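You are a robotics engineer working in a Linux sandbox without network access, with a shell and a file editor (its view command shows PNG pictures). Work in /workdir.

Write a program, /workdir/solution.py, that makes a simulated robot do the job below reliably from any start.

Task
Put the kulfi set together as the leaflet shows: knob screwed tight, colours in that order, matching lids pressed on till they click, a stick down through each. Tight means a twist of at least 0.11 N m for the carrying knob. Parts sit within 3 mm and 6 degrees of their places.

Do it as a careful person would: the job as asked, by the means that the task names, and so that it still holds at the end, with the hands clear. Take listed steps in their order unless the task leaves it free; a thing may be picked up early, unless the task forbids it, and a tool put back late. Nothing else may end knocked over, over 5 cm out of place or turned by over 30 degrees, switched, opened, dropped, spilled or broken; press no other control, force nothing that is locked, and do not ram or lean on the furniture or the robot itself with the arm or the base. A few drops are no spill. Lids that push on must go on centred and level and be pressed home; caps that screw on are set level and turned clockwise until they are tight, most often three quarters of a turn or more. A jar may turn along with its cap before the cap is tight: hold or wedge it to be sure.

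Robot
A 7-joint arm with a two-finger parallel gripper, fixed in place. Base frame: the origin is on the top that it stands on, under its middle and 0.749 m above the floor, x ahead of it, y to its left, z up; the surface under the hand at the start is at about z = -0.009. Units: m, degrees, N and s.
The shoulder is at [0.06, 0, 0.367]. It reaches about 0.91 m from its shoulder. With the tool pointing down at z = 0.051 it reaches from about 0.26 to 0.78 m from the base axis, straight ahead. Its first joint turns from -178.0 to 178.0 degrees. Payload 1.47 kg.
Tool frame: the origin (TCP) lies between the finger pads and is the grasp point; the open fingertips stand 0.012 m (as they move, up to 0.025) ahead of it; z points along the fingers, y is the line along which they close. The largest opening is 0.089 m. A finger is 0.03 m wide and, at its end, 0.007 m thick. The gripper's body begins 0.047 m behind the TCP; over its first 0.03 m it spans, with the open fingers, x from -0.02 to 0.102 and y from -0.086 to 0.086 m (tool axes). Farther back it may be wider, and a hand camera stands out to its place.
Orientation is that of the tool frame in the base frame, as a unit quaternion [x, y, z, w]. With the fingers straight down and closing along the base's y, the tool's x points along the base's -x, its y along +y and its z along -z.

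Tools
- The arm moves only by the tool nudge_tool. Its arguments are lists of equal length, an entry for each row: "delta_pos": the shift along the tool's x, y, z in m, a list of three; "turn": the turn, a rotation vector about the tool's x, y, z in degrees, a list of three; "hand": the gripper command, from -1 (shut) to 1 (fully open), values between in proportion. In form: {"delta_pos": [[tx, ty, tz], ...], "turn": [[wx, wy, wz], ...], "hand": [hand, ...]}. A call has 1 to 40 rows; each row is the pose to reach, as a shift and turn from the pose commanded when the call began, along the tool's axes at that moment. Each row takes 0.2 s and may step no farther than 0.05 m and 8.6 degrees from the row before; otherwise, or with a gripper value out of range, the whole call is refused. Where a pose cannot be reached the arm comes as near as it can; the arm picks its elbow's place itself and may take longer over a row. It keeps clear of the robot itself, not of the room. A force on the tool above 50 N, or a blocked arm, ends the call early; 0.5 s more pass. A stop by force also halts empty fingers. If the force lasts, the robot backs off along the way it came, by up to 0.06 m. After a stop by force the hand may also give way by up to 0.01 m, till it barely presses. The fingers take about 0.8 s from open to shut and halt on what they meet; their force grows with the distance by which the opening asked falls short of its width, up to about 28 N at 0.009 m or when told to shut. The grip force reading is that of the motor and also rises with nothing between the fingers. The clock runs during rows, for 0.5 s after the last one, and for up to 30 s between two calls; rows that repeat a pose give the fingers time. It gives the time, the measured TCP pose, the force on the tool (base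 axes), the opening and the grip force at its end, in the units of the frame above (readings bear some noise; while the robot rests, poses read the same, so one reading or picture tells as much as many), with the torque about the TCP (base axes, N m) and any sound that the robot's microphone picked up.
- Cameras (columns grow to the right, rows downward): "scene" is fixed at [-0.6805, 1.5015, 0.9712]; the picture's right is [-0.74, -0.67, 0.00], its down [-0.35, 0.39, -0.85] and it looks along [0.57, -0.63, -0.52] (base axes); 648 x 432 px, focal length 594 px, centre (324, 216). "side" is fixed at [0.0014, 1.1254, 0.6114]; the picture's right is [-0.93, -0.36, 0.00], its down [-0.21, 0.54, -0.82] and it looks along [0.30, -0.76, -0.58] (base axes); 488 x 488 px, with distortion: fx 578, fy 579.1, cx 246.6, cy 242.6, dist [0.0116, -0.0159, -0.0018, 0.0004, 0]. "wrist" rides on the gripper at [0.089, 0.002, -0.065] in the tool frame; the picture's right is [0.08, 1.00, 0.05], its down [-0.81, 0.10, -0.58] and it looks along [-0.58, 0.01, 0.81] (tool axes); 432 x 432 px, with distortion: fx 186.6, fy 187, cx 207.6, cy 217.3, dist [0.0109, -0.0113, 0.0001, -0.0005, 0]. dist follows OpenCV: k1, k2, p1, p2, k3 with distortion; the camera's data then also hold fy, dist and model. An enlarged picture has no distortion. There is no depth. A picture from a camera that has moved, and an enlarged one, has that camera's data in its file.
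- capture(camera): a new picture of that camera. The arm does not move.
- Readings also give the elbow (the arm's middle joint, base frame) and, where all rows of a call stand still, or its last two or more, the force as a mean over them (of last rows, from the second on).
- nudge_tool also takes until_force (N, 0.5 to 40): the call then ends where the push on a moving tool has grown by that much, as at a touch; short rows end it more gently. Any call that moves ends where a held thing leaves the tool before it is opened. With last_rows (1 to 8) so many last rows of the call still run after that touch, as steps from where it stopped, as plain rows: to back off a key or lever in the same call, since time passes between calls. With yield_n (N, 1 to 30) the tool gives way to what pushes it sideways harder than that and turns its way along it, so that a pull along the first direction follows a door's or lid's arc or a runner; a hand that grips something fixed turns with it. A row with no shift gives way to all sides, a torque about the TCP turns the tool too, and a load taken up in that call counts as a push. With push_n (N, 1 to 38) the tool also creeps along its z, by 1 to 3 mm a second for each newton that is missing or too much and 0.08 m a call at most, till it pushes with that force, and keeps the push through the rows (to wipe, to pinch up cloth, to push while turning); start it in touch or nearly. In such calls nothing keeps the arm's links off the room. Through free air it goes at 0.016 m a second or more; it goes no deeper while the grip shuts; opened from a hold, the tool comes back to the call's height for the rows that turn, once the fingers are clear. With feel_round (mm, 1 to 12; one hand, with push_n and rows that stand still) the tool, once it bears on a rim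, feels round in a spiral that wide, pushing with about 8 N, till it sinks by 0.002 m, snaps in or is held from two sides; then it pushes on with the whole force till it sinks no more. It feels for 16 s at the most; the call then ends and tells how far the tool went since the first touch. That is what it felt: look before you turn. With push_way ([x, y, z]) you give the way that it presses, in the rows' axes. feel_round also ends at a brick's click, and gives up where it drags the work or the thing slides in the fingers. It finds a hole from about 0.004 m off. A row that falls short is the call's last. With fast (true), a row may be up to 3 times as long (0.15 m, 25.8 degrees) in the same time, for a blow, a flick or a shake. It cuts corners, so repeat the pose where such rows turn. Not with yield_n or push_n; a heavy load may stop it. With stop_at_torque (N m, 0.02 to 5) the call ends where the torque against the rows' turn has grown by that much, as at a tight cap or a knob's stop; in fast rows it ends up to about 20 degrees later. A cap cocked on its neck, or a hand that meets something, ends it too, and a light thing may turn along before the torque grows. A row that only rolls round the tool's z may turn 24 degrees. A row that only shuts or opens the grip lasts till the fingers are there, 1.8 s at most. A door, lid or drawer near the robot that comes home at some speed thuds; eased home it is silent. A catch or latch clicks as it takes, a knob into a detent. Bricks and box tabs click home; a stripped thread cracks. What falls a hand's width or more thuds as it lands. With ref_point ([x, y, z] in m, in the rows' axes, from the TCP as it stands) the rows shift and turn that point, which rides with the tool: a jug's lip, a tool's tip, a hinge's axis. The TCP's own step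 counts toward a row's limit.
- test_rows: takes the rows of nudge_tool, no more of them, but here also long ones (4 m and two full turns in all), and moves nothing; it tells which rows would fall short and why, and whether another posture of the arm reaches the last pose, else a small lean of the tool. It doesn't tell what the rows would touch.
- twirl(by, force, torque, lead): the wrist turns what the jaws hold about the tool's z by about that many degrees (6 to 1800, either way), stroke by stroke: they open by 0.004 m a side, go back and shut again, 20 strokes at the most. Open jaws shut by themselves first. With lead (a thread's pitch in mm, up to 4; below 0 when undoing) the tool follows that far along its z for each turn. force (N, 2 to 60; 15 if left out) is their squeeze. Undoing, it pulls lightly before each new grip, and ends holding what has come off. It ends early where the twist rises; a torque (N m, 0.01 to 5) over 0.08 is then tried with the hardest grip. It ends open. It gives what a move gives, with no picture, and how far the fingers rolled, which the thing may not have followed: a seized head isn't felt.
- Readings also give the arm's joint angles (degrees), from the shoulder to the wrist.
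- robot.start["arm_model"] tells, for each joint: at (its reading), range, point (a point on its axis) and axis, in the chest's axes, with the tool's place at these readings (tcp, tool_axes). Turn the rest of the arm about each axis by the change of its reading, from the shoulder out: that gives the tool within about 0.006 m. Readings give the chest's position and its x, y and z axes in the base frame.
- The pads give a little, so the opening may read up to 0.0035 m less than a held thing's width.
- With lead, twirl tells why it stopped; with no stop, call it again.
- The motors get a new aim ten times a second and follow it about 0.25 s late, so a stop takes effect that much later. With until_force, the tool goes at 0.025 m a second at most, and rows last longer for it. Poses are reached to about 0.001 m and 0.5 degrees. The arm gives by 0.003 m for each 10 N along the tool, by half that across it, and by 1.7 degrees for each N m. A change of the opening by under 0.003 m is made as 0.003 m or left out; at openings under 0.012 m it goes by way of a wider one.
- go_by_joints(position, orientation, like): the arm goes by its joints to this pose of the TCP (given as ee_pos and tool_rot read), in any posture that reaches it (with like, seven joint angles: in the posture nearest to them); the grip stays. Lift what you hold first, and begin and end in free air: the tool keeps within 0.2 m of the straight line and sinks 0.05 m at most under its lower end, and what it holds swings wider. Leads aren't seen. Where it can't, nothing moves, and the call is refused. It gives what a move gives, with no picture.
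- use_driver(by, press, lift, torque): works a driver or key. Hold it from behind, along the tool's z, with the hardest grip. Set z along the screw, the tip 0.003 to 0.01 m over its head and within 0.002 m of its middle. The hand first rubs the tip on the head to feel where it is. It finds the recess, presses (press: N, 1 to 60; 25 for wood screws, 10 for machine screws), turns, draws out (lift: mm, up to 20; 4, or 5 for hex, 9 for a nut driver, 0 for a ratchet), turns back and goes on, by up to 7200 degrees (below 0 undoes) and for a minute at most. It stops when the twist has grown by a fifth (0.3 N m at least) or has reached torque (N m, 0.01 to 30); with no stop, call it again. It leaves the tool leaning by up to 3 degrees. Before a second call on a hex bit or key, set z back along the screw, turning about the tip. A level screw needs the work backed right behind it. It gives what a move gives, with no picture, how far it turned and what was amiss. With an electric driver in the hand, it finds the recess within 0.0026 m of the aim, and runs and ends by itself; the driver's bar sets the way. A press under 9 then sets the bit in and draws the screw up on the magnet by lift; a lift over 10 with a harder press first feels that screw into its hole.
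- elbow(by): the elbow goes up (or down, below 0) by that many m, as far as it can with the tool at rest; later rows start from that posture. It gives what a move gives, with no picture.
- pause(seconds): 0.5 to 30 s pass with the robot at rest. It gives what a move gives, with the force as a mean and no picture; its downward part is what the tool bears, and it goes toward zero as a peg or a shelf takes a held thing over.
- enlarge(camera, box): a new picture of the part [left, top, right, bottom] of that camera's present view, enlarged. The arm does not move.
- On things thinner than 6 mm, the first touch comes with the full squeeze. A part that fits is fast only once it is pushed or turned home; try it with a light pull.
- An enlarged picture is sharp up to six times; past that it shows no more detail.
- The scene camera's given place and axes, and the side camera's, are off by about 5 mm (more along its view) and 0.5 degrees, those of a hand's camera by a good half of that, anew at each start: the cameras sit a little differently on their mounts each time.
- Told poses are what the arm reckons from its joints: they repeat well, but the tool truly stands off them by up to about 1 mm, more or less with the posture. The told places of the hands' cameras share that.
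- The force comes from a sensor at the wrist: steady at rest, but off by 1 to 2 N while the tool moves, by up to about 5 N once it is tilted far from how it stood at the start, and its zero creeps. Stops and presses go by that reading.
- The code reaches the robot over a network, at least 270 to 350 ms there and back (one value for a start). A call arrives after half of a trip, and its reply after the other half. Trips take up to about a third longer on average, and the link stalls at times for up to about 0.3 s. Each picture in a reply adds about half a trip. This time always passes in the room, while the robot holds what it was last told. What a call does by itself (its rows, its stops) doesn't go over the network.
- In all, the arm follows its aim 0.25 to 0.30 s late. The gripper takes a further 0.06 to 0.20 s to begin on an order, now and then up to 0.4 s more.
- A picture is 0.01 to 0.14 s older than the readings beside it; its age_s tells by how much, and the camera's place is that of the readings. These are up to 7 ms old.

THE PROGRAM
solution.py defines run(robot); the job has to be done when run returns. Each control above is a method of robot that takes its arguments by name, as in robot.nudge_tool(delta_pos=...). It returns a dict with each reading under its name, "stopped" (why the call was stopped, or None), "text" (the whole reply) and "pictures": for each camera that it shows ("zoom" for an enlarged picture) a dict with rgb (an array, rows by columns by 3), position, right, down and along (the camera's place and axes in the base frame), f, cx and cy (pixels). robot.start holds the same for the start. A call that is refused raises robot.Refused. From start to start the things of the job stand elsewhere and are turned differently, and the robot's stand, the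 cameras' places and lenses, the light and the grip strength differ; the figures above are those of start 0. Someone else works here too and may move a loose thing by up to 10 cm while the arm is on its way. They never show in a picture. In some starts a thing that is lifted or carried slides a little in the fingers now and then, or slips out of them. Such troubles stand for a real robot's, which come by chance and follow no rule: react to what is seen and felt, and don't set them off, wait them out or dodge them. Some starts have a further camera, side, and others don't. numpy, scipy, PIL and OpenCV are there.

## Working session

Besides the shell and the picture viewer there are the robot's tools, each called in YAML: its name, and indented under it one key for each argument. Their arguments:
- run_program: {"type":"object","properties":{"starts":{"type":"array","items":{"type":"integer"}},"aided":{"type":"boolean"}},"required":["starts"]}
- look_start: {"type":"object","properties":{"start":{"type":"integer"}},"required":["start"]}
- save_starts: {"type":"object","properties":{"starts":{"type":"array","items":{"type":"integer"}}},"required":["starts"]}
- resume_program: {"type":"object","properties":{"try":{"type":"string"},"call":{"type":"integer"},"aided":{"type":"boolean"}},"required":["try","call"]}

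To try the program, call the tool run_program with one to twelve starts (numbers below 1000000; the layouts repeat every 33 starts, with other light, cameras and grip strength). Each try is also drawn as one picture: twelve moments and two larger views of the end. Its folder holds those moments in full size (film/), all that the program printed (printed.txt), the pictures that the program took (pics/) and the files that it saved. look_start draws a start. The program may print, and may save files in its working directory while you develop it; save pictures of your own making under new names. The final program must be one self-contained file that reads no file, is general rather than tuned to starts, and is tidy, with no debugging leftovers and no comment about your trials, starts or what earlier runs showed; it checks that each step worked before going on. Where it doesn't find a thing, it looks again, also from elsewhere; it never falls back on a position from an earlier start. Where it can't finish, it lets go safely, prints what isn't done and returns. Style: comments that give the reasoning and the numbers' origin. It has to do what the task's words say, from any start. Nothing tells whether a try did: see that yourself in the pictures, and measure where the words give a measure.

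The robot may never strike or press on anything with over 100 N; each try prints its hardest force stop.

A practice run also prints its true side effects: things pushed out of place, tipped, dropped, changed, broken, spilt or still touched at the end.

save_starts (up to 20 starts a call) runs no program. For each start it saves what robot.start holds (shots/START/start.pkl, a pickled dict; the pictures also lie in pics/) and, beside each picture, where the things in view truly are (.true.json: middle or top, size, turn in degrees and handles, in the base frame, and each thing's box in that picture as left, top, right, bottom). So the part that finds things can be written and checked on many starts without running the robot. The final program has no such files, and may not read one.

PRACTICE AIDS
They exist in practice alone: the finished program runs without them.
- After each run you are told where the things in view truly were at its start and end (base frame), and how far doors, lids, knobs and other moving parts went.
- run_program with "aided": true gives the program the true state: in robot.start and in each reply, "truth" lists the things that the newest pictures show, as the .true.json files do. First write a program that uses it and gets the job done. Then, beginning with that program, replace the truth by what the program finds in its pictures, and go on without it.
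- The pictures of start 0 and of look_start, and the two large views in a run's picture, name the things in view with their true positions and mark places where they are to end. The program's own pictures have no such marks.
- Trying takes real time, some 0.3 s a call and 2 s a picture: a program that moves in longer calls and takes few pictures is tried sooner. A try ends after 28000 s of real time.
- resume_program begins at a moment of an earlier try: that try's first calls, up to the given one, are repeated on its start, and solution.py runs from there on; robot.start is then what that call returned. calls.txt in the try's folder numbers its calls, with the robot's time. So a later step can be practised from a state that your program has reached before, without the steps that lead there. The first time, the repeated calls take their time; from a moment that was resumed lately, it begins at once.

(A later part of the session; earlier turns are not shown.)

```bash
cd /workdir; cat > dev/tr.py <<'E'
import json,pickle,glob,numpy as np,os
def truth(i):
    T={}
    for f in glob.glob(f'/workdir/shots/{i}/pics/*.true.json'):
        for t in json.load(open(f))['things']:
            T[(t['name'],tuple(t.get('centre',t.get('top',[]))))]=t
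    return list(T.values())
def start(i): return pickle.load(open(f'/workdir/shots/{i}/start.pkl','rb'))
if __name__=='__main__':
  names=set()
  for i in range(40):
    T=truth(i); s=start(i)
    names|={t['name'] for t in T}
    print(i,list(s['pictures']),s['ee_pos'],s['tool_rot'],s['joint angles'])
    for n in ['stand','knob','kulfi mould','lid','stick']:
        L=[t for t in T if n in t['name']]
        print('   ',n,len(L),L[0]['size'] if L else '',L[0]['foot_top_z'] if L else '',[(t['centre'][0],t['centre'][1]) for t in L],max([t['tilt'] for t in L]+[0]))
  print(names)
E
python3 dev/tr.py
```

```text
0 ['scene', 'wrist', 'side'] [-0.0237, 0.4984, 0.3231] [0.001, 1.0, -0.001, 0.0] [94.2, 7.1, 5.6, 109.1, -0.7, 63.9, -79.9]
    stand 1 [0.18, 0.18, 0.124] [-0.009, 0.115] [(0.291, 0.36)] 0
    knob 1 [0.032, 0.032, 0.036] [-0.005, 0.031] [(0.351, 0.184)] 0
    kulfi mould 6 [0.044, 0.044, 0.098] [-0.005, 0.093] [(0.271, 0.562), (0.272, 0.652), (0.044, 0.678), (0.165, 0.546), (0.264, 0.741), (0.207, 0.683)] 0
    lid 2 [0.051, 0.051, 0.023] [-0.005, 0.018] [(0.383, 0.037), (0.306, 0.1)] 0
    stick 6 [0.005, 0.005, 0.15] [-0.001, 0.149] [(0.399, 0.609), (0.365, 0.608), (0.397, 0.654), (0.358, 0.654), (0.395, 0.696), (0.361, 0.697)] 4
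1 ['scene', 'wrist', 'side'] [0.5097, 0.0278, 0.2467] [0.0, 1.0, 0.0, 0.001] [-78.7, 33.3, 89.3, 126.0, -39.2, 60.1, -147.4]
    stand 1 [0.18, 0.18, 0.124] [-0.009, 0.115] [(0.294, 0.12)] 0
    knob 1 [0.032, 0.032, 0.036] [-0.005, 0.031] [(0.289, -0.126)] 0
    kulfi mould 6 [0.044, 0.044, 0.098] [-0.005, 0.093] [(0.284, 0.292), (0.047, 0.363), (0.254, 0.375), (-0.051, 0.384), (0.245, 0.473), (0.169, 0.318)] 0
    lid 2 [0.051, 0.051, 0.023] [-0.005, 0.018] [(0.403, -0.159), (0.369, -0.08)] 0
    stick 6 [0.005, 0.005, 0.15] [-0.001, 0.15] [(0.388, 0.341), (0.36, 0.333), (0.379, 0.385), (0.351, 0.377), (0.375, 0.428), (0.341, 0.421)] 3
2 ['scene', 'wrist', 'side'] [0.3614, 0.1557, 0.302] [0.0, 1.0, 0.001, 0.001] [58.5, -27.5, -28.6, 144.2, -14.7, 61.1, -140.2]
    stand 1 [0.177, 0.177, 0.122] [-0.002, 0.12] [(0.329, 0.154)] 0
    knob 1 [0.032, 0.032, 0.035] [0.002, 0.037] [(0.264, -0.191)] 0
    kulfi mould 6 [0.043, 0.043, 0.097] [-0.002, 0.094] [(0.022, 0.472), (0.27, 0.511), (0.258, 0.447), (0.296, 0.348), (0.178, 0.418), (0.204, 0.351)] 0
    lid 2 [0.05, 0.05, 0.023] [0.002, 0.024] [(0.257, -0.076), (0.374, -0.036)] 0
    stick 6 [0.005, 0.005, 0.148] [0.005, 0.153] [(0.396, 0.409), (0.362, 0.404), (0.384, 0.455), (0.354, 0.447), (0.377, 0.497), (0.343, 0.492)] 3
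3 ['scene', 'wrist', 'side'] [0.2189, -0.4424, 0.2912] [0.0, 1.0, 0.0, 0.0] [-69.6, 2.2, -0.6, 120.5, 0.0, 57.3, 109.7]
    stand 1 [0.176, 0.176, 0.122] [-0.009, 0.112] [(0.259, -0.414)] 0
    knob 1 [0.031, 0.031, 0.035] [-0.005, 0.03] [(-0.079, -0.314)] 0
    kulfi mould 6 [0.043, 0.043, 0.096] [-0.005, 0.091] [(0.423, -0.438), (0.439, -0.333), (0.678, -0.328), (0.593, -0.364), (0.591, -0.439), (0.484, -0.439)] 0
    lid 2 [0.05, 0.05, 0.023] [-0.005, 0.017] [(0.06, -0.439), (0.109, -0.292)] 0
    stick 6 [0.005, 0.005, 0.147] [-0.001, 0.146] [(0.448, -0.528), (0.455, -0.495), (0.492, -0.537), (0.499, -0.504), (0.535, -0.546), (0.542, -0.513)] 2
4 ['scene', 'wrist', 'side'] [0.4539, 0.026, 0.29] [0.001, 1.0, 0.0, 0.0] [-92.0, 49.2, 109.6, 132.1, -47.5, 75.6, -138.1]
    stand 1 [0.193, 0.193, 0.133] [-0.001, 0.132] [(0.437, 0.068)] 0
    knob 1 [0.034, 0.034, 0.039] [0.003, 0.041] [(0.421, -0.111)] 0
    kulfi mould 6 [0.047, 0.047, 0.105] [0.002, 0.108] [(0.482, 0.277), (0.535, 0.425), (0.492, 0.365), (0.629, 0.366), (0.57, 0.326), (0.553, 0.261)] 0
    lid 2 [0.055, 0.055, 0.025] [0.003, 0.027] [(0.189, -0.105), (0.265, -0.164)] 0
    stick 6 [0.005, 0.005, 0.161] [0.007, 0.168] [(0.646, 0.218), (0.617, 0.232), (0.67, 0.255), (0.641, 0.271), (0.698, 0.295), (0.666, 0.315)] 3
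5 ['scene', 'wrist', 'side'] [0.4291, 0.3169, 0.3395] [0.002, 1.0, -0.001, -0.001] [33.5, 2.9, 7.3, 111.6, -0.4, 65.7, -138.9]
    stand 1 [0.171, 0.171, 0.118] [0.0, 0.117] [(0.445, 0.049)] 0
    knob 1 [0.03, 0.03, 0.034] [0.004, 0.038] [(0.225, -0.255)] 0
    kulfi mould 6 [0.042, 0.042, 0.093] [0.004, 0.097] [(0.583, 0.183), (0.5, 0.243), (0.583, 0.264), (0.55, 0.429), (0.659, 0.208), (0.699, 0.257)] 0
    lid 2 [0.048, 0.048, 0.022] [0.004, 0.025] [(0.304, -0.144), (0.192, -0.12)] 0
    stick 6 [0.005, 0.005, 0.142] [0.008, 0.15] [(0.666, 0.101), (0.654, 0.126), (0.708, 0.111), (0.697, 0.14), (0.746, 0.123), (0.737, 0.159)] 3
6 ['scene', 'wrist', 'side'] [0.3726, 0.1203, 0.2739] [0.0, 1.0, 0.0, 0.0] [65.9, -30.6, -42.4, 147.3, -23.7, 58.5, -139.3]
    stand 1 [0.184, 0.184, 0.127] [-0.006, 0.12] [(0.268, 0.171)] 0
    knob 1 [0.033, 0.033, 0.037] [-0.003, 0.034] [(0.368, -0.063)] 0
    kulfi mould 6 [0.045, 0.045, 0.1] [-0.002, 0.098] [(0.297, 0.422), (0.103, 0.475), (0.301, 0.323), (0.229, 0.316), (0.338, 0.489), (0.232, 0.568)] 0
    lid 2 [0.052, 0.052, 0.024] [-0.003, 0.021] [(0.22, -0.006), (0.376, -0.124)] 0
    stick 6 [0.005, 0.005, 0.153] [0.002, 0.155] [(0.419, 0.36), (0.385, 0.364), (0.424, 0.406), (0.39, 0.413), (0.437, 0.451), (0.4, 0.457)] 3
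7 ['scene', 'wrist', 'side'] [0.3922, 0.1296, 0.2912] [0.0, 1.0, 0.0, 0.0] [71.4, -28.6, -46.2, 141.8, -23.2, 61.0, -139.3]
    stand 1 [0.177, 0.177, 0.122] [-0.004, 0.118] [(0.179, 0.237)] 0
    knob 1 [0.031, 0.031, 0.035] [0.0, 0.035] [(0.403, 0.147)] 0
    kulfi mould 6 [0.043, 0.043, 0.096] [-0.004, 0.092] [(-0.166, 0.49), (0.034, 0.453), (0.074, 0.383), (0.003, 0.509), (0.026, 0.326), (-0.127, 0.382)] 0
    lid 2 [0.05, 0.05, 0.023] [0.0, 0.022] [(0.478, -0.007), (0.388, -0.001)] 0
    stick 6 [0.005, 0.005, 0.148] [0.003, 0.151] [(0.139, 0.478), (0.108, 0.464), (0.121, 0.521), (0.088, 0.503), (0.099, 0.557), (0.07, 0.546)] 2
8 ['scene', 'wrist', 'side'] [-0.0338, 0.4433, 0.3344] [-0.001, 1.0, 0.0, 0.0] [96.1, -3.3, 5.8, 119.5, 0.4, 63.8, -78.4]
    stand 1 [0.192, 0.192, 0.132] [-0.004, 0.129] [(0.255, 0.191)] 0
    knob 1 [0.034, 0.034, 0.038] [0.001, 0.039] [(0.364, -0.015)] 0
    kulfi mould 6 [0.047, 0.047, 0.105] [0.0, 0.105] [(0.063, 0.551), (0.13, 0.525), (0.147, 0.454), (0.114, 0.366), (0.045, 0.487), (0.178, 0.367)] 0
    lid 2 [0.054, 0.054, 0.025] [0.001, 0.025] [(0.177, 0.034), (0.201, -0.066)] 0
    stick 6 [0.005, 0.005, 0.16] [0.005, 0.165] [(0.289, 0.431), (0.248, 0.427), (0.28, 0.478), (0.245, 0.468), (0.27, 0.525), (0.234, 0.518)] 3
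9 ['scene', 'wrist', 'side'] [0.2394, 0.2897, 0.2653] [0.0, 1.0, 0.0, 0.0] [51.1, -20.7, 6.9, 148.2, 3.1, 52.5, -124.3]
    stand 1 [0.182, 0.182, 0.126] [-0.007, 0.118] [(0.309, 0.135)] 0
    knob 1 [0.032, 0.032, 0.036] [-0.003, 0.033] [(0.369, -0.074)] 0
    kulfi mould 6 [0.045, 0.045, 0.099] [-0.004, 0.096] [(0.266, 0.339), (0.203, 0.346), (0.11, 0.534), (0.279, 0.521), (0.025, 0.414), (0.309, 0.415)] 0
    lid 2 [0.052, 0.052, 0.023] [-0.003, 0.02] [(0.297, -0.22), (0.372, -0.187)] 0
    stick 6 [0.005, 0.005, 0.152] [0.0, 0.152] [(0.393, 0.354), (0.359, 0.363), (0.396, 0.403), (0.366, 0.408), (0.402, 0.446), (0.372, 0.449)] 3
10 ['scene', 'wrist', 'side'] [0.4366, 0.3078, 0.2977] [0.0, 1.0, 0.0, 0.0] [29.3, 4.9, 10.2, 116.2, -1.0, 59.0, -139.9]
    stand 1 [0.19, 0.19, 0.131] [-0.01, 0.121] [(0.256, 0.17)] 0
    knob 1 [0.034, 0.034, 0.038] [-0.005, 0.032] [(0.385, 0.015)] 0
    kulfi mould 6 [0.046, 0.046, 0.103] [-0.005, 0.098] [(0.251, 0.365), (0.179, 0.37), (0.076, 0.502), (0.278, 0.516), (0.073, 0.58), (0.256, 0.423)] 0
    lid 2 [0.054, 0.054, 0.024] [-0.005, 0.019] [(0.323, -0.109), (0.316, 0.01)] 0
    stick 6 [0.005, 0.005, 0.158] [-0.001, 0.157] [(0.367, 0.404), (0.331, 0.402), (0.365, 0.451), (0.329, 0.45), (0.368, 0.498), (0.332, 0.493)] 3
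11 ['scene', 'wrist', 'side'] [0.2642, 0.3411, 0.3474] [0.0, 1.0, 0.0, 0.0] [52.9, -14.6, 5.7, 128.7, 1.6, 65.8, -122.3]
    stand 1 [0.183, 0.183, 0.126] [-0.002, 0.124] [(0.294, 0.292)] 0
    knob 1 [0.032, 0.032, 0.037] [0.002, 0.039] [(0.277, 0.076)] 0
    kulfi mould 6 [0.045, 0.045, 0.099] [0.002, 0.102] [(0.267, 0.609), (0.205, 0.446), (0.1, 0.653), (0.299, 0.445), (0.027, 0.57), (0.262, 0.529)] 0
    lid 2 [0.052, 0.052, 0.023] [0.002, 0.025] [(0.384, -0.068), (0.215, -0.035)] 0
    stick 6 [0.005, 0.005, 0.152] [0.006, 0.158] [(0.408, 0.511), (0.373, 0.506), (0.403, 0.554), (0.369, 0.55), (0.397, 0.6), (0.366, 0.599)] 3
12 ['scene', 'wrist', 'side'] [0.0897, -0.3749, 0.3274] [0.0, 1.0, 0.0, 0.0] [-90.0, -17.9, 4.2, 135.1, 1.4, 62.7, 93.4]
    stand 1 [0.177, 0.177, 0.122] [-0.002, 0.12] [(0.298, -0.367)] 0
    knob 1 [0.031, 0.031, 0.035] [0.002, 0.037] [(-0.087, -0.27)] 0
    kulfi mould 6 [0.043, 0.043, 0.096] [-0.002, 0.094] [(0.741, -0.239), (0.477, -0.378), (0.515, -0.294), (0.643, -0.344), (0.629, -0.433), (0.581, -0.385)] 0
    lid 2 [0.05, 0.05, 0.023] [0.002, 0.024] [(-0.079, -0.175), (-0.062, -0.343)] 0
    stick 6 [0.005, 0.005, 0.147] [0.006, 0.153] [(0.599, -0.5), (0.596, -0.529), (0.556, -0.49), (0.552, -0.524), (0.512, -0.486), (0.508, -0.519)] 2
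13 ['scene', 'wrist', 'side'] [0.3589, 0.3226, 0.297] [0.002, 1.0, 0.0, 0.0] [40.7, -3.7, 6.3, 126.3, 0.5, 57.4, -133.1]
    stand 1 [0.193, 0.193, 0.133] [-0.006, 0.128] [(0.308, 0.062)] 0
    knob 1 [0.034, 0.034, 0.039] [-0.001, 0.037] [(0.314, -0.327)] 0
    kulfi mould 6 [0.047, 0.047, 0.105] [-0.001, 0.104] [(0.165, 0.24), (0.285, 0.232), (0.18, 0.382), (0.255, 0.391), (0.106, 0.373), (0.257, 0.33)] 0
    lid 2 [0.055, 0.055, 0.025] [-0.001, 0.023] [(0.27, -0.156), (0.218, -0.235)] 0
    stick 6 [0.005, 0.005, 0.161] [0.003, 0.164] [(0.363, 0.271), (0.327, 0.274), (0.367, 0.316), (0.326, 0.323), (0.371, 0.368), (0.334, 0.37)] 4
14 ['scene', 'wrist', 'side'] [0.4144, 0.2977, 0.3308] [0.0, 1.0, 0.0, 0.0] [33.9, -1.3, 6.1, 117.8, 0.1, 63.5, -140.1]
    stand 1 [0.194, 0.194, 0.134] [-0.007, 0.127] [(0.331, 0.062)] 0
    knob 1 [0.034, 0.034, 0.039] [-0.003, 0.036] [(0.202, -0.303)] 0
    kulfi mould 6 [0.047, 0.047, 0.106] [-0.003, 0.102] [(0.296, 0.337), (0.297, 0.411), (0.186, 0.375), (0.315, 0.21), (0.081, 0.32), (0.205, 0.227)] 0
    lid 2 [0.055, 0.055, 0.025] [-0.003, 0.022] [(0.339, -0.202), (0.308, -0.261)] 0
    stick 6 [0.005, 0.005, 0.162] [0.001, 0.163] [(0.422, 0.264), (0.384, 0.258), (0.418, 0.311), (0.376, 0.306), (0.407, 0.358), (0.371, 0.356)] 2
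15 ['scene', 'wrist', 'side'] [0.477, -0.2396, 0.3094] [0.001, 1.0, -0.001, 0.0] [-54.7, 3.4, 25.3, 116.3, -1.8, 60.6, 151.6]
    stand 1 [0.184, 0.184, 0.127] [-0.009, 0.117] [(0.281, 0.042)] 0
    knob 1 [0.033, 0.033, 0.037] [-0.005, 0.032] [(0.305, -0.329)] 0
    kulfi mould 6 [0.045, 0.045, 0.1] [-0.005, 0.095] [(0.399, 0.351), (0.276, 0.331), (0.354, 0.277), (0.362, 0.191), (0.237, 0.431), (0.272, 0.226)] 0
    lid 2 [0.052, 0.052, 0.023] [-0.005, 0.019] [(0.162, -0.163), (0.211, -0.277)] 0
    stick 6 [0.005, 0.005, 0.153] [-0.001, 0.152] [(0.44, 0.222), (0.409, 0.238), (0.461, 0.264), (0.432, 0.275), (0.482, 0.305), (0.456, 0.321)] 4
16 ['scene', 'wrist', 'side'] [0.4026, 0.1047, 0.3565] [0.0, 1.0, 0.0, 0.0] [70.7, -33.7, -44.4, 133.2, -23.8, 73.6, -141.3]
    stand 1 [0.189, 0.189, 0.13] [-0.002, 0.128] [(0.281, 0.184)] 0
    knob 1 [0.034, 0.034, 0.038] [0.003, 0.04] [(0.356, 0.019)] 0
    kulfi mould 6 [0.046, 0.046, 0.103] [0.003, 0.105] [(0.191, 0.378), (0.136, 0.536), (0.236, 0.476), (0.229, 0.553), (0.18, 0.437), (0.275, 0.386)] 0
    lid 2 [0.053, 0.053, 0.024] [0.003, 0.027] [(0.179, -0.015), (0.261, -0.12)] 0
    stick 6 [0.005, 0.005, 0.157] [0.007, 0.164] [(0.354, 0.429), (0.321, 0.425), (0.35, 0.474), (0.318, 0.474), (0.347, 0.521), (0.31, 0.519)] 3
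17 ['scene', 'wrist', 'side'] [0.3565, 0.3753, 0.2554] [0.0, 1.0, 0.0, 0.001] [45.7, 6.4, 6.1, 121.7, -0.9, 51.9, -127.6]
    stand 1 [0.167, 0.167, 0.115] [-0.002, 0.113] [(0.318, 0.249)] 0
    knob 1 [0.03, 0.03, 0.033] [0.002, 0.035] [(0.246, 0.086)] 0
    kulfi mould 6 [0.041, 0.041, 0.091] [0.002, 0.093] [(0.251, 0.438), (0.195, 0.417), (0.006, 0.493), (0.156, 0.52), (0.271, 0.583), (0.243, 0.494)] 0
    lid 2 [0.047, 0.047, 0.021] [0.002, 0.023] [(0.26, -0.014), (0.411, -0.056)] 0
    stick 6 [0.005, 0.004, 0.139] [0.006, 0.145] [(0.381, 0.484), (0.349, 0.485), (0.373, 0.525), (0.346, 0.527), (0.372, 0.567), (0.343, 0.565)] 3
18 ['scene', 'wrist', 'side'] [0.2105, 0.3286, 0.2643] [0.001, 1.0, 0.0, 0.0] [58.4, -16.3, 6.9, 144.5, 2.4, 51.6, -116.5]
    stand 1 [0.173, 0.173, 0.119] [-0.007, 0.113] [(0.247, 0.345)] 0
    knob 1 [0.031, 0.031, 0.035] [-0.003, 0.032] [(0.374, 0.084)] 0
    kulfi mould 6 [0.042, 0.042, 0.094] [-0.007, 0.088] [(0.084, 0.686), (0.253, 0.716), (0.227, 0.639), (0.149, 0.559), (-0.041, 0.709), (0.258, 0.545)] 0
    lid 2 [0.049, 0.049, 0.022] [-0.003, 0.019] [(0.373, 0.02), (0.347, 0.166)] 0
    stick 6 [0.005, 0.005, 0.144] [0.001, 0.145] [(0.347, 0.618), (0.315, 0.614), (0.339, 0.662), (0.306, 0.659), (0.34, 0.704), (0.305, 0.703)] 3
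19 ['scene', 'wrist', 'side'] [0.1359, 0.3459, 0.322] [0.0, 1.0, -0.001, 0.0] [71.1, -22.1, 5.9, 139.5, 2.5, 62.6, -104.5]
    stand 1 [0.174, 0.174, 0.12] [-0.001, 0.119] [(0.285, 0.168)] 0
    knob 1 [0.031, 0.031, 0.035] [0.003, 0.038] [(0.15, -0.098)] 0
    kulfi mould 6 [0.042, 0.042, 0.095] [0.004, 0.098] [(0.267, 0.429), (0.183, 0.368), (0.271, 0.339), (0.299, 0.519), (0.188, 0.528), (0.046, 0.424)] 0
    lid 2 [0.049, 0.049, 0.022] [0.003, 0.026] [(0.264, -0.103), (0.177, -0.022)] 0
    stick 6 [0.005, 0.005, 0.145] [0.008, 0.152] [(0.404, 0.382), (0.373, 0.372), (0.39, 0.424), (0.363, 0.415), (0.382, 0.466), (0.348, 0.456)] 2
20 ['scene', 'wrist', 'side'] [0.4577, 0.2752, 0.2893] [0.001, 1.0, 0.0, 0.0] [18.2, 5.1, 16.9, 117.6, -1.7, 57.6, -143.9]
    stand 1 [0.194, 0.194, 0.134] [-0.003, 0.13] [(0.248, 0.107)] 0
    knob 1 [0.035, 0.035, 0.039] [0.001, 0.039] [(0.28, -0.069)] 0
    kulfi mould 6 [0.047, 0.047, 0.106] [0.001, 0.106] [(0.252, 0.265), (0.133, 0.259), (0.187, 0.35), (0.019, 0.363), (0.181, 0.444), (0.095, 0.414)] 0
    lid 2 [0.055, 0.055, 0.025] [0.001, 0.025] [(0.38, -0.15), (0.209, -0.116)] 0
    stick 6 [0.005, 0.005, 0.162] [0.005, 0.167] [(0.334, 0.34), (0.296, 0.333), (0.321, 0.39), (0.29, 0.379), (0.314, 0.437), (0.278, 0.428)] 3
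21 ['scene', 'wrist', 'side'] [0.4687, 0.2559, 0.2632] [0.0, 1.0, 0.0, -0.001] [8.9, 7.1, 23.8, 120.1, -3.5, 53.5, -145.3]
    stand 1 [0.189, 0.189, 0.13] [-0.009, 0.122] [(0.389, -0.135)] 0
    knob 1 [0.034, 0.034, 0.038] [-0.005, 0.033] [(0.265, -0.269)] 0
    kulfi mould 6 [0.046, 0.046, 0.103] [-0.005, 0.098] [(0.597, 0.077), (0.598, 0.006), (0.476, 0.047), (0.512, 0.2), (0.656, 0.042), (0.538, -0.03)] 0
    lid 2 [0.054, 0.054, 0.024] [-0.005, 0.02] [(0.266, -0.345), (0.146, -0.275)] 0
    stick 6 [0.005, 0.005, 0.158] [-0.001, 0.157] [(0.682, -0.049), (0.703, -0.083), (0.639, -0.07), (0.66, -0.104), (0.597, -0.092), (0.614, -0.124)] 3
22 ['scene', 'wrist', 'side'] [0.1539, 0.3503, 0.287] [0.0, 1.0, 0.0, 0.0] [68.2, -18.0, 6.5, 142.1, 2.4, 55.9, -107.0]
    stand 1 [0.177, 0.177, 0.122] [-0.007, 0.114] [(0.285, 0.159)] 0
    knob 1 [0.031, 0.031, 0.035] [-0.003, 0.032] [(0.379, -0.123)] 0
    kulfi mould 6 [0.043, 0.043, 0.096] [-0.003, 0.093] [(0.097, 0.317), (0.085, 0.485), (-0.008, 0.462), (0.241, 0.342), (0.198, 0.411), (0.16, 0.5)] 0
    lid 2 [0.05, 0.05, 0.023] [-0.003, 0.019] [(0.337, -0.02), (0.189, -0.08)] 0
    stick 6 [0.005, 0.005, 0.147] [0.0, 0.148] [(0.343, 0.413), (0.311, 0.405), (0.334, 0.455), (0.301, 0.448), (0.324, 0.499), (0.287, 0.492)] 2
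23 ['scene', 'wrist', 'side'] [0.3678, 0.3061, 0.2621] [0.0, 1.0, 0.0, 0.0] [38.5, -2.1, 6.3, 130.6, 0.3, 51.4, -135.4]
    stand 1 [0.186, 0.186, 0.128] [-0.007, 0.121] [(0.299, 0.076)] 0
    knob 1 [0.033, 0.033, 0.037] [-0.003, 0.034] [(0.208, -0.161)] 0
    kulfi mould 6 [0.046, 0.046, 0.101] [-0.003, 0.098] [(0.207, 0.32), (0.309, 0.226), (0.19, 0.254), (0.307, 0.312), (0.285, 0.386), (0.039, 0.329)] 0
    lid 2 [0.053, 0.053, 0.024] [-0.003, 0.02] [(0.36, -0.134), (0.345, -0.309)] 0
    stick 6 [0.005, 0.005, 0.155] [0.001, 0.156] [(0.391, 0.274), (0.358, 0.277), (0.397, 0.32), (0.365, 0.323), (0.404, 0.364), (0.368, 0.374)] 3
24 ['scene', 'wrist', 'side'] [0.1859, -0.3213, 0.254] [0.001, 1.0, 0.0, 0.0] [-73.0, -18.6, 4.3, 148.5, 1.7, 50.0, 110.1]
    stand 1 [0.18, 0.18, 0.124] [-0.001, 0.123] [(0.27, -0.156)] 0
    knob 1 [0.032, 0.032, 0.036] [0.003, 0.039] [(0.182, -0.362)] 0
    kulfi mould 6 [0.044, 0.044, 0.098] [-0.001, 0.097] [(0.537, 0.253), (0.469, -0.035), (0.392, 0.016), (0.521, 0.014), (0.41, 0.194), (0.604, 0.036)] 0
    lid 2 [0.051, 0.051, 0.023] [0.003, 0.026] [(-0.016, -0.314), (0.092, -0.22)] 0
    stick 6 [0.005, 0.005, 0.15] [0.007, 0.157] [(0.559, -0.107), (0.539, -0.075), (0.596, -0.08), (0.579, -0.054), (0.635, -0.058), (0.617, -0.03)] 2
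25 ['scene', 'wrist', 'side'] [0.478, 0.1378, 0.262] [0.0, 1.0, 0.0, 0.001] [-69.2, 32.3, 94.9, 127.2, -37.3, 61.6, -133.6]
    stand 1 [0.174, 0.174, 0.12] [-0.003, 0.116] [(0.29, 0.063)] 0
    knob 1 [0.031, 0.031, 0.035] [0.001, 0.036] [(0.371, -0.217)] 0
    kulfi mould 6 [0.042, 0.042, 0.095] [-0.003, 0.091] [(0.164, 0.442), (0.336, 0.326), (0.205, 0.26), (0.33, 0.401), (0.103, 0.365), (0.308, 0.256)] 0
    lid 2 [0.049, 0.049, 0.022] [0.001, 0.023] [(0.195, -0.272), (0.302, -0.221)] 0
    stick 6 [0.005, 0.005, 0.145] [0.004, 0.149] [(0.424, 0.26), (0.391, 0.265), (0.421, 0.309), (0.392, 0.308), (0.422, 0.349), (0.394, 0.352)] 3
26 ['scene', 'wrist', 'side'] [0.5185, -0.1279, 0.2711] [0.0, 1.0, 0.0, 0.0] [-120.7, -59.4, 82.7, 116.0, 59.4, 82.8, 123.3]
    stand 1 [0.17, 0.17, 0.117] [-0.007, 0.11] [(0.315, 0.173)] 0
    knob 1 [0.03, 0.03, 0.034] [-0.003, 0.031] [(0.374, -0.099)] 0
    kulfi mould 6 [0.042, 0.042, 0.093] [-0.003, 0.09] [(0.307, 0.327), (0.365, 0.526), (0.202, 0.384), (0.179, 0.513), (0.342, 0.417), (0.307, 0.543)] 0
    lid 2 [0.048, 0.048, 0.022] [-0.003, 0.019] [(0.183, -0.106), (0.272, -0.036)] 0
    stick 6 [0.005, 0.004, 0.142] [0.001, 0.143] [(0.42, 0.349), (0.392, 0.351), (0.428, 0.391), (0.397, 0.397), (0.437, 0.433), (0.406, 0.438)] 3
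27 ['scene', 'wrist', 'side'] [0.1536, 0.4715, 0.3108] [0.001, 1.0, 0.0, 0.0] [73.0, 3.1, 5.9, 116.1, -0.4, 60.8, -100.8]
    stand 1 [0.193, 0.193, 0.133] [-0.001, 0.132] [(0.254, 0.252)] 0
    knob 1 [0.034, 0.034, 0.039] [0.003, 0.041] [(0.403, -0.053)] 0
    kulfi mould 6 [0.047, 0.047, 0.105] [0.003, 0.108] [(0.123, 0.404), (0.203, 0.517), (0.269, 0.544), (0.102, 0.476), (0.031, 0.495), (0.287, 0.442)] 0
    lid 2 [0.055, 0.055, 0.025] [0.003, 0.027] [(0.325, -0.059), (0.217, 0.05)] 0
    stick 6 [0.005, 0.005, 0.161] [0.007, 0.168] [(0.21, 0.634), (0.216, 0.598), (0.165, 0.624), (0.165, 0.588), (0.113, 0.619), (0.12, 0.588)] 3
28 ['scene', 'wrist', 'side'] [0.2118, 0.3138, 0.2436] [-0.001, 1.0, 0.0, 0.001] [57.5, -16.7, 6.8, 148.7, 2.5, 47.9, -117.8]
    stand 1 [0.166, 0.166, 0.115] [-0.002, 0.112] [(0.269, 0.196)] 0
    knob 1 [0.03, 0.03, 0.033] [0.002, 0.035] [(0.355, -0.127)] 0
    kulfi mould 6 [0.041, 0.041, 0.091] [0.002, 0.093] [(0.114, 0.38), (0.039, 0.48), (0.253, 0.476), (0.155, 0.47), (0.246, 0.55), (0.254, 0.393)] 0
    lid 2 [0.047, 0.047, 0.021] [0.002, 0.023] [(0.174, -0.068), (0.177, -0.006)] 0
    stick 6 [0.005, 0.004, 0.139] [0.006, 0.144] [(0.32, 0.531), (0.353, 0.535), (0.322, 0.49), (0.358, 0.494), (0.327, 0.449), (0.362, 0.452)] 2
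29 ['scene', 'wrist', 'side'] [0.4258, 0.273, 0.2489] [0.0, 1.0, 0.0, 0.0] [28.6, 3.2, 8.2, 126.9, -0.6, 49.9, -142.8]
    stand 1 [0.193, 0.193, 0.133] [-0.008, 0.125] [(0.427, 0.025)] 0
    knob 1 [0.034, 0.034, 0.039] [-0.004, 0.034] [(0.286, -0.336)] 0
    kulfi mould 6 [0.047, 0.047, 0.105] [-0.005, 0.1] [(0.633, 0.167), (0.715, 0.233), (0.451, 0.386), (0.622, 0.266), (0.573, 0.14), (0.535, 0.202)] 0
    lid 2 [0.055, 0.055, 0.025] [-0.004, 0.021] [(0.288, -0.078), (0.255, -0.21)] 0
    stick 6 [0.005, 0.005, 0.161] [0.0, 0.161] [(0.658, 0.061), (0.64, 0.098), (0.704, 0.087), (0.687, 0.116), (0.743, 0.105), (0.731, 0.143)] 3
30 ['scene', 'wrist', 'side'] [0.2898, 0.3295, 0.2863] [0.0, 1.0, 0.0, 0.001] [49.1, -10.3, 5.8, 135.0, 1.2, 55.2, -125.9]
    stand 1 [0.177, 0.177, 0.122] [-0.005, 0.117] [(0.271, 0.127)] 0
    knob 1 [0.031, 0.031, 0.035] [-0.001, 0.034] [(0.451, -0.047)] 0
    kulfi mould 6 [0.043, 0.043, 0.096] [-0.001, 0.096] [(0.341, 0.355), (0.255, 0.361), (0.233, 0.45), (0.354, 0.457), (0.055, 0.415), (0.157, 0.396)] 0
    lid 2 [0.05, 0.05, 0.023] [-0.001, 0.022] [(0.278, -0.075), (0.417, -0.172)] 0
    stick 6 [0.005, 0.005, 0.147] [0.003, 0.151] [(0.268, 0.577), (0.277, 0.547), (0.226, 0.565), (0.236, 0.53), (0.184, 0.55), (0.193, 0.522)] 2
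31 ['scene', 'wrist', 'side'] [0.4919, -0.1186, 0.2716] [-0.001, 1.0, 0.0, 0.0] [-15.9, -0.4, 0.5, 127.0, 0.0, 53.4, 164.5]
    stand 1 [0.178, 0.178, 0.123] [-0.003, 0.12] [(0.296, -0.002)] 0
    knob 1 [0.032, 0.032, 0.036] [0.002, 0.037] [(0.257, -0.373)] 0
    kulfi mould 6 [0.044, 0.044, 0.097] [0.001, 0.098] [(0.317, 0.368), (0.34, 0.261), (0.34, 0.173), (0.376, 0.321), (0.053, 0.34), (0.243, 0.229)] 0
    lid 2 [0.051, 0.051, 0.023] [0.002, 0.024] [(0.113, -0.351), (0.219, -0.264)] 0
    stick 6 [0.005, 0.005, 0.149] [0.005, 0.154] [(0.46, 0.188), (0.427, 0.196), (0.466, 0.236), (0.433, 0.24), (0.471, 0.276), (0.438, 0.281)] 2
32 ['scene', 'wrist', 'side'] [0.2959, 0.4122, 0.262] [0.001, 1.0, 0.0, 0.001] [55.1, 5.3, 5.2, 121.9, -0.7, 52.9, -119.2]
    stand 1 [0.169, 0.169, 0.116] [-0.007, 0.109] [(0.303, 0.234)] 0
    knob 1 [0.03, 0.03, 0.034] [-0.003, 0.031] [(0.403, -0.122)] 0
    kulfi mould 6 [0.041, 0.041, 0.092] [-0.007, 0.085] [(-0.023, 0.6), (0.247, 0.368), (0.196, 0.546), (0.144, 0.359), (0.201, 0.456), (0.013, 0.467)] 0
    lid 2 [0.048, 0.048, 0.022] [-0.003, 0.019] [(0.322, -0.139), (0.197, -0.111)] 0
    stick 6 [0.005, 0.004, 0.141] [0.001, 0.142] [(0.32, 0.433), (0.289, 0.438), (0.328, 0.475), (0.298, 0.48), (0.331, 0.516), (0.299, 0.52)] 3
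33 ['scene', 'wrist', 'side'] [0.036, 0.3551, 0.309] [0.0, 1.0, 0.0, 0.0] [87.1, -21.0, 6.2, 140.8, 2.6, 60.1, -88.4]
    stand 1 [0.18, 0.18, 0.124] [-0.009, 0.115] [(0.291, 0.36)] 0
    knob 1 [0.032, 0.032, 0.036] [-0.005, 0.031] [(0.351, 0.184)] 0
    kulfi mould 6 [0.044, 0.044, 0.098] [-0.005, 0.093] [(0.271, 0.562), (0.271, 0.652), (0.044, 0.678), (0.164, 0.546), (0.264, 0.741), (0.206, 0.684)] 0
    lid 2 [0.051, 0.051, 0.023] [-0.005, 0.018] [(0.383, 0.037), (0.306, 0.1)] 0
    stick 6 [0.005, 0.005, 0.15] [-0.001, 0.149] [(0.398, 0.609), (0.365, 0.608), (0.397, 0.654), (0.358, 0.655), (0.395, 0.696), (0.361, 0.697)] 4
34 ['scene', 'wrist', 'side'] [0.3509, 0.1278, 0.2377] [0.001, 1.0, 0.0, 0.0] [58.9, -27.2, -35.6, 154.1, -20.2, 50.3, -140.3]
    stand 1 [0.18, 0.18, 0.124] [-0.009, 0.115] [(0.294, 0.12)] 0
    knob 1 [0.032, 0.032, 0.036] [-0.005, 0.031] [(0.289, -0.126)] 0
    kulfi mould 6 [0.044, 0.044, 0.098] [-0.005, 0.093] [(0.284, 0.292), (0.047, 0.363), (0.254, 0.375), (-0.051, 0.384), (0.245, 0.473), (0.169, 0.318)] 0
    lid 2 [0.051, 0.051, 0.023] [-0.005, 0.018] [(0.403, -0.159), (0.369, -0.08)] 0
    stick 6 [0.005, 0.005, 0.15] [-0.001, 0.15] [(0.388, 0.341), (0.36, 0.333), (0.379, 0.385), (0.351, 0.377), (0.375, 0.428), (0.341, 0.421)] 3
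35 ['scene', 'wrist', 'side'] [0.4681, 0.2571, 0.2911] [0.0, 1.0, 0.0, 0.001] [12.6, 4.7, 20.1, 117.8, -2.0, 57.8, -146.3]
    stand 1 [0.177, 0.177, 0.122] [-0.002, 0.12] [(0.329, 0.154)] 0
    knob 1 [0.032, 0.032, 0.035] [0.002, 0.037] [(0.264, -0.191)] 0
    kulfi mould 6 [0.043, 0.043, 0.097] [-0.002, 0.094] [(0.022, 0.472), (0.27, 0.511), (0.258, 0.447), (0.296, 0.348), (0.178, 0.418), (0.204, 0.351)] 0
    lid 2 [0.05, 0.05, 0.023] [0.002, 0.024] [(0.257, -0.076), (0.374, -0.036)] 0
    stick 6 [0.005, 0.005, 0.148] [0.005, 0.153] [(0.396, 0.409), (0.362, 0.404), (0.384, 0.455), (0.354, 0.447), (0.377, 0.497), (0.343, 0.492)] 3
36 ['scene', 'wrist', 'side'] [0.2537, -0.3499, 0.3292] [0.0, 1.0, -0.001, 0.0] [-66.8, -13.3, 5.4, 130.6, 1.4, 62.7, 117.8]
    stand 1 [0.176, 0.176, 0.122] [-0.009, 0.112] [(0.26, -0.414)] 0
    knob 1 [0.031, 0.031, 0.035] [-0.005, 0.03] [(-0.079, -0.314)] 0
    kulfi mould 6 [0.043, 0.043, 0.096] [-0.005, 0.091] [(0.423, -0.438), (0.439, -0.333), (0.678, -0.328), (0.593, -0.364), (0.591, -0.438), (0.484, -0.439)] 0
    lid 2 [0.05, 0.05, 0.023] [-0.005, 0.017] [(0.06, -0.439), (0.109, -0.292)] 0
    stick 6 [0.005, 0.005, 0.147] [-0.001, 0.146] [(0.449, -0.528), (0.455, -0.495), (0.492, -0.537), (0.499, -0.504), (0.535, -0.546), (0.542, -0.513)] 2
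37 ['scene', 'wrist', 'side'] [0.2518, 0.3851, 0.3286] [0.0, 1.0, 0.0, 0.0] [57.2, -7.4, 6.1, 124.8, 0.9, 62.6, -117.2]
    stand 1 [0.193, 0.193, 0.133] [-0.001, 0.132] [(0.437, 0.068)] 0
    knob 1 [0.034, 0.034, 0.039] [0.003, 0.041] [(0.421, -0.111)] 0
    kulfi mould 6 [0.047, 0.047, 0.105] [0.002, 0.108] [(0.482, 0.277), (0.535, 0.425), (0.492, 0.365), (0.629, 0.366), (0.57, 0.326), (0.553, 0.261)] 0
    lid 2 [0.055, 0.055, 0.025] [0.003, 0.027] [(0.189, -0.105), (0.265, -0.164)] 0
    stick 6 [0.005, 0.005, 0.161] [0.007, 0.168] [(0.646, 0.218), (0.617, 0.232), (0.67, 0.255), (0.641, 0.271), (0.698, 0.295), (0.666, 0.315)] 3
38 ['scene', 'wrist', 'side'] [0.2959, 0.2429, 0.2557] [0.0, 1.0, 0.0, 0.0] [41.8, -20.1, 4.0, 149.5, 1.7, 50.5, -135.5]
    stand 1 [0.171, 0.171, 0.118] [0.0, 0.117] [(0.445, 0.049)] 0
    knob 1 [0.03, 0.03, 0.034] [0.004, 0.038] [(0.225, -0.255)] 0
    kulfi mould 6 [0.042, 0.042, 0.093] [0.004, 0.097] [(0.583, 0.183), (0.5, 0.243), (0.583, 0.264), (0.55, 0.429), (0.659, 0.208), (0.699, 0.257)] 0
    lid 2 [0.048, 0.048, 0.022] [0.004, 0.025] [(0.304, -0.144), (0.192, -0.12)] 0
    stick 6 [0.005, 0.005, 0.142] [0.008, 0.15] [(0.666, 0.101), (0.654, 0.126), (0.708, 0.111), (0.697, 0.14), (0.746, 0.123), (0.737, 0.159)] 3
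39 ['scene', 'wrist', 'side'] [0.46, -0.0521, 0.2659] [-0.001, 1.0, 0.0, 0.0] [-95.9, -52.5, 75.3, 132.1, 52.6, 74.9, 131.9]
    stand 1 [0.184, 0.184, 0.127] [-0.006, 0.12] [(0.268, 0.171)] 0
    knob 1 [0.033, 0.033, 0.037] [-0.003, 0.034] [(0.368, -0.063)] 0
    kulfi mould 6 [0.045, 0.045, 0.1] [-0.002, 0.098] [(0.297, 0.422), (0.103, 0.475), (0.301, 0.323), (0.229, 0.316), (0.338, 0.489), (0.232, 0.568)] 0
    lid 2 [0.052, 0.052, 0.024] [-0.003, 0.021] [(0.22, -0.006), (0.376, -0.124)] 0
    stick 6 [0.005, 0.005, 0.153] [0.002, 0.155] [(0.419, 0.36), (0.385, 0.364), (0.424, 0.406), (0.39, 0.413), (0.437, 0.451), (0.4, 0.457)] 3
{'kulfi stand', 'bamboo stick', 'carrying knob', 'pink kulfi mould', 'yellow kulfi mould', 'green mould lid', 'green kulfi mould', 'yellow mould lid', 'pink mould lid'}
```

look_start:
  start: 7

```text
t: 0.0
ee_pos: [0.3922, 0.1296, 0.2912]
tool_rot: [0.0, 1.0, 0.0, 0.0]
force: [0.0, 0.0, 0.0]
moment: [0.0, 0.0, 0.0]
finger_gap: 0.0889
gripper_force: 0.1
joint angles: [71.4, -28.6, -46.2, 141.8, -23.2, 61.0, -139.3]
elbow: [0.0609, -0.1151, 0.642]
chest position: [-0.0001, 0.0002, 0.367]
chest axes: [[1.0, 0.0002, 0.0], [-0.0002, 1.0, 0.0], [0.0, 0.0, 1.0]]
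pictures: runs/003_start7/pics/000_scene.png, runs/003_start7/pics/000_wrist.png, runs/003_start7/pics/000_side.png
```

View /workdir/runs/003_start7/pics/000_side.png

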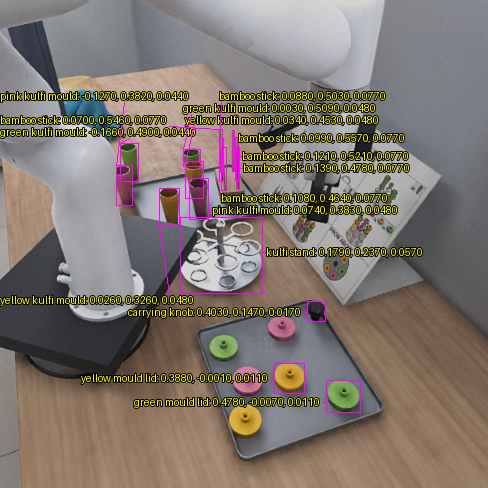

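```bash
cd /workdir; python3 -c "
import cv2,numpy as np
ims=[cv2.imread(f'shots/{i}/pics/000_scene.png') for i in range(33)]
print(set([i.shape for i in ims]))
for k in range(2):
  cv2.imwrite(f'dev/m{k}.png',np.vstack([np.hstack([x for x in ims[k*12+r*3:k*12+r*3+3]]) for r in range(4)]))
ims=[cv2.imread(f'shots/{i}/pics/000_wrist.png') for i in range(33)]
print(set([i.shape for i in ims]))
cv2.imwrite(f'dev/m2.png',np.vstack([np.hstack([x for x in ims[r*4:r*4+4]]) for r in range(3)]))
"
cd dev; python3 -c "
from tr import *
from scipy.spatial.transform import Rotation as R
np.set_printoptions(precision=3,suppress=True,linewidth=200)
for i in range(40):
    s=start(i); p=s['pictures']; w=p['wrist']; Rt=R.from_quat(s['tool_rot']).as_matrix()
    print(i,p['scene']['position'],p['scene']['f'],Rt.T@(w['position']-s['ee_pos']),Rt.T@w['along'],Rt.T@w['right'],w['f'],w['cx'],w['cy'],w.get('dist'),w.get('model'))
"
```

```text
{(432, 648, 3)}
{(432, 432, 3)}
0 [-0.68   1.502  0.971] 593.5 [ 0.089  0.001 -0.066] [-0.582  0.011  0.813] [0.085 0.995 0.048] 186.6 207.6 217.3 [ 0.011 -0.011  0.    -0.001  0.   ] radial
1 [-0.205  0.619  0.763] 452.4 [ 0.086  0.004 -0.065] [-0.466  0.026  0.885] [ 0.028  1.    -0.014] 172.2 208.1 212.7 [-0.014  0.013 -0.001 -0.     0.   ] radial
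2 [-0.063  0.857  0.622] 476.8 [ 0.088 -0.006 -0.069] [-0.512  0.005  0.859] [-0.049  0.998 -0.034] 194.5 222.6 214.2 [-0.042  0.008  0.001 -0.     0.   ] radial
3 [ 0.88  -0.186  0.813] 474.9 [ 0.093 -0.003 -0.067] [-0.488  0.04   0.872] [ 0.05   0.999 -0.017] 193.7 213.2 207.1 [ 0.013  0.003  0.002 -0.001  0.   ] radial
4 [0.59  0.718 0.784] 520.7 [ 0.087 -0.003 -0.066] [-0.556 -0.01   0.831] [-0.086  0.995 -0.046] 218.1 213.2 224.9 [-0.049  0.001  0.001  0.001  0.   ] radial
5 [-0.052 -0.489  0.711] 427.8 [ 0.087 -0.004 -0.069] [-0.462 -0.022  0.887] [0.046 0.998 0.049] 206.3 208.9 222.1 [ 0.013 -0.012  0.     0.001  0.   ] radial
6 [-0.056  0.858  0.694] 527.3 [ 0.092  0.004 -0.066] [-0.454  0.013  0.891] [0.068 0.998 0.02 ] 202.9 204.3 211.2 [-0.019 -0.008  0.002 -0.     0.   ] radial
7 [-0.388  0.422  0.916] 461.6 [ 0.084  0.002 -0.066] [-0.547  0.007  0.837] [0.027 1.    0.009] 164.7 225.9 226.5 [-0.003  0.012 -0.001 -0.001  0.   ] radial
8 [0.206 0.964 1.161] 593.5 [ 0.09   0.005 -0.07 ] [-0.471 -0.     0.882] [-0.042  0.999 -0.022] 177.3 214.3 220.4 [ 0.004  0.007  0.001 -0.     0.   ] radial
9 [0.014 0.913 0.617] 551.9 [ 0.084  0.003 -0.068] [-0.551 -0.027  0.834] [0.019 0.999 0.045] 187.7 206.5 214.9 [-0.057  0.044  0.     0.001  0.   ] radial
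10 [-0.253  0.741  0.729] 495.4 [ 0.084  0.004 -0.065] [-0.563  0.014  0.826] [0.084 0.996 0.041] 195.7 216.1 226.9 [-0.022  0.001 -0.001  0.001  0.   ] radial
11 [-0.17   0.887  0.762] 560.7 [ 0.091  0.002 -0.066] [-0.489  0.04   0.872] [-0.04   0.997 -0.069] 168.5 229.0 216.4 [-0.048  0.02   0.001  0.002  0.   ] radial
12 [ 1.102 -0.161  0.652] 448.4 [ 0.086 -0.004 -0.067] [-0.459  0.012  0.888] [-0.015  1.    -0.022] 187.0 208.9 213.7 [-0.018  0.012 -0.     0.001  0.   ] radial
13 [-0.156  0.663  0.626] 502.8 [ 0.086 -0.002 -0.065] [-0.513 -0.011  0.858] [0.026 0.999 0.029] 194.5 213.5 229.0 [-0.026  0.01   0.    -0.001  0.   ] radial
14 [0.082 0.572 0.857] 505.6 [ 0.088  0.004 -0.066] [-0.511  0.048  0.858] [ 0.028  0.999 -0.04 ] 178.7 213.5 219.5 [-0.036  0.009  0.001  0.001  0.   ] radial
15 [0.21  0.745 0.714] 490.4 [ 0.092 -0.002 -0.066] [-0.479 -0.017  0.878] [0.002 1.    0.02 ] 205.8 216.0 208.1 [-0.019 -0.002  0.002 -0.     0.   ] radial
16 [-0.118  0.739  0.781] 467.0 [ 0.089 -0.005 -0.069] [-0.586 -0.003  0.81 ] [0.033 0.999 0.027] 158.9 216.5 220.9 [0.017 0.013 0.001 0.001 0.   ] radial
17 [-0.264  0.98   1.006] 593.5 [ 0.088  0.005 -0.067] [-0.449  0.006  0.894] [0.055 0.998 0.02 ] 229.0 213.2 217.2 [-0.055 -0.003  0.    -0.     0.   ] radial
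18 [-0.309  1.245  0.926] 593.5 [ 0.088  0.001 -0.068] [-0.457 -0.052  0.888] [-0.023  0.999  0.047] 179.1 214.1 217.6 [-0.037  0.009  0.    -0.001  0.   ] radial
19 [ 0.449 -0.325  0.898] 402.3 [ 0.083 -0.003 -0.065] [-0.555 -0.011  0.832] [-0.052  0.998 -0.021] 184.3 216.9 226.0 [-0.042  0.009  0.001  0.001  0.   ] radial
20 [-0.133  0.585  0.815] 500.9 [ 0.087  0.004 -0.068] [-0.54  -0.007  0.842] [-0.047  0.999 -0.022] 159.9 211.0 222.1 [-0.01   0.009 -0.002  0.002  0.   ] radial
21 [0.54  0.377 0.898] 506.3 [ 0.093 -0.004 -0.069] [-0.533  0.015  0.846] [-0.065  0.996 -0.058] 181.3 217.0 220.3 [-0.04   0.006  0.    -0.001  0.   ] radial
22 [ 0.463 -0.505  0.744] 394.9 [ 0.089  0.005 -0.069] [-0.551 -0.023  0.834] [-0.062  0.998 -0.014] 162.0 212.7 212.5 [-0.057  0.027 -0.     0.     0.   ] radial
23 [-0.046  0.7    0.714] 524.4 [ 0.084 -0.004 -0.065] [-0.553 -0.026  0.832] [-0.093  0.995 -0.031] 186.0 215.1 213.9 [-0.01   0.016 -0.001  0.001  0.   ] radial
24 [0.659 0.468 0.825] 453.1 [ 0.088 -0.003 -0.069] [-0.468 -0.013  0.884] [0.039 0.999 0.035] 184.0 213.8 205.5 [ 0.001  0.002 -0.001  0.001  0.   ] radial
25 [-0.074  0.779  0.625] 507.5 [ 0.09  -0.005 -0.067] [-0.56  -0.004  0.829] [-0.028  1.    -0.015] 186.2 210.3 209.0 [ 0.019 -0.007 -0.001 -0.001  0.   ] radial
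26 [-0.099  0.983  1.023] 593.5 [ 0.088 -0.001 -0.069] [-0.565  0.04   0.824] [-0.01   0.998 -0.055] 147.4 220.2 213.2 [0.018 0.004 0.    0.001 0.   ] radial
27 [-0.521  0.819  1.032] 593.5 [ 0.092 -0.003 -0.07 ] [-0.502 -0.004  0.865] [-0.082  0.996 -0.043] 183.3 219.6 226.3 [-0.04   0.004  0.001 -0.001  0.   ] radial
28 [0.433 0.735 0.828] 530.9 [ 0.09   0.003 -0.065] [-0.486 -0.055  0.872] [0.028 0.996 0.079] 190.3 223.6 215.6 [-0.008 -0.007 -0.002 -0.     0.   ] radial
29 [0.892 0.641 0.621] 558.5 [ 0.09   0.    -0.067] [-0.559  0.046  0.828] [-0.058  0.994 -0.095] 176.7 214.2 217.4 [-0.033  0.008  0.001 -0.001  0.   ] radial
30 [-0.19   0.76   0.679] 541.9 [ 0.088 -0.003 -0.069] [-0.513  0.024  0.858] [-0.023  0.999 -0.041] 173.5 226.0 209.9 [-0.03   0.007 -0.001 -0.002  0.   ] radial
31 [0.183 0.548 0.897] 460.0 [ 0.087  0.002 -0.068] [-0.534 -0.065  0.843] [-0.051  0.998  0.044] 175.9 216.0 217.3 [-0.021 -0.001 -0.    -0.001  0.   ] radial
32 [-0.469  1.126  0.802] 593.5 [ 0.092  0.005 -0.066] [-0.547 -0.03   0.836] [0.064 0.995 0.077] 186.6 224.5 214.5 [-0.028  0.012  0.001  0.     0.   ] radial
33 [-0.032  0.969  0.782] 492.7 [ 0.084 -0.006 -0.068] [-0.493  0.051  0.868] [ 0.053  0.998 -0.029] 185.4 214.3 203.0 [-0.003  0.003  0.    -0.     0.   ] radial
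34 [-0.269  1.038  0.833] 593.5 [ 0.083 -0.006 -0.066] [-0.459  0.038  0.888] [0.112 0.994 0.016] 192.7 220.4 207.7 [-0.052  0.007  0.001  0.001  0.   ] radial
35 [-0.105  0.66   0.819] 459.7 [ 0.086 -0.005 -0.066] [-0.483 -0.065  0.873] [-0.067  0.997  0.038] 188.0 220.0 216.2 [-0.012  0.004 -0.    -0.002  0.   ] radial
36 [ 1.083 -0.043  1.068] 593.5 [ 0.09  -0.006 -0.066] [-0.572  0.061  0.818] [ 0.034  0.998 -0.051] 180.8 220.5 216.9 [ 0.006  0.019  0.001 -0.     0.   ] radial
37 [0.498 0.83  0.713] 544.6 [ 0.085  0.003 -0.065] [-0.444  0.013  0.896] [ 0.02   1.    -0.005] 214.3 213.5 217.7 [-0.009 -0.016 -0.001  0.001  0.   ] radial
38 [0.701 0.664 0.784] 474.4 [ 0.09  -0.003 -0.064] [-0.565 -0.009  0.825] [-0.057  0.998 -0.028] 198.0 218.8 208.5 [-0.05   0.007  0.001  0.     0.   ] radial
39 [-0.268  0.77   0.628] 560.0 [ 0.089 -0.004 -0.068] [-0.487 -0.003  0.873] [-0.019  1.    -0.007] 196.5 216.0 223.3 [-0.028 -0.004  0.003  0.001  0.   ] radial
```

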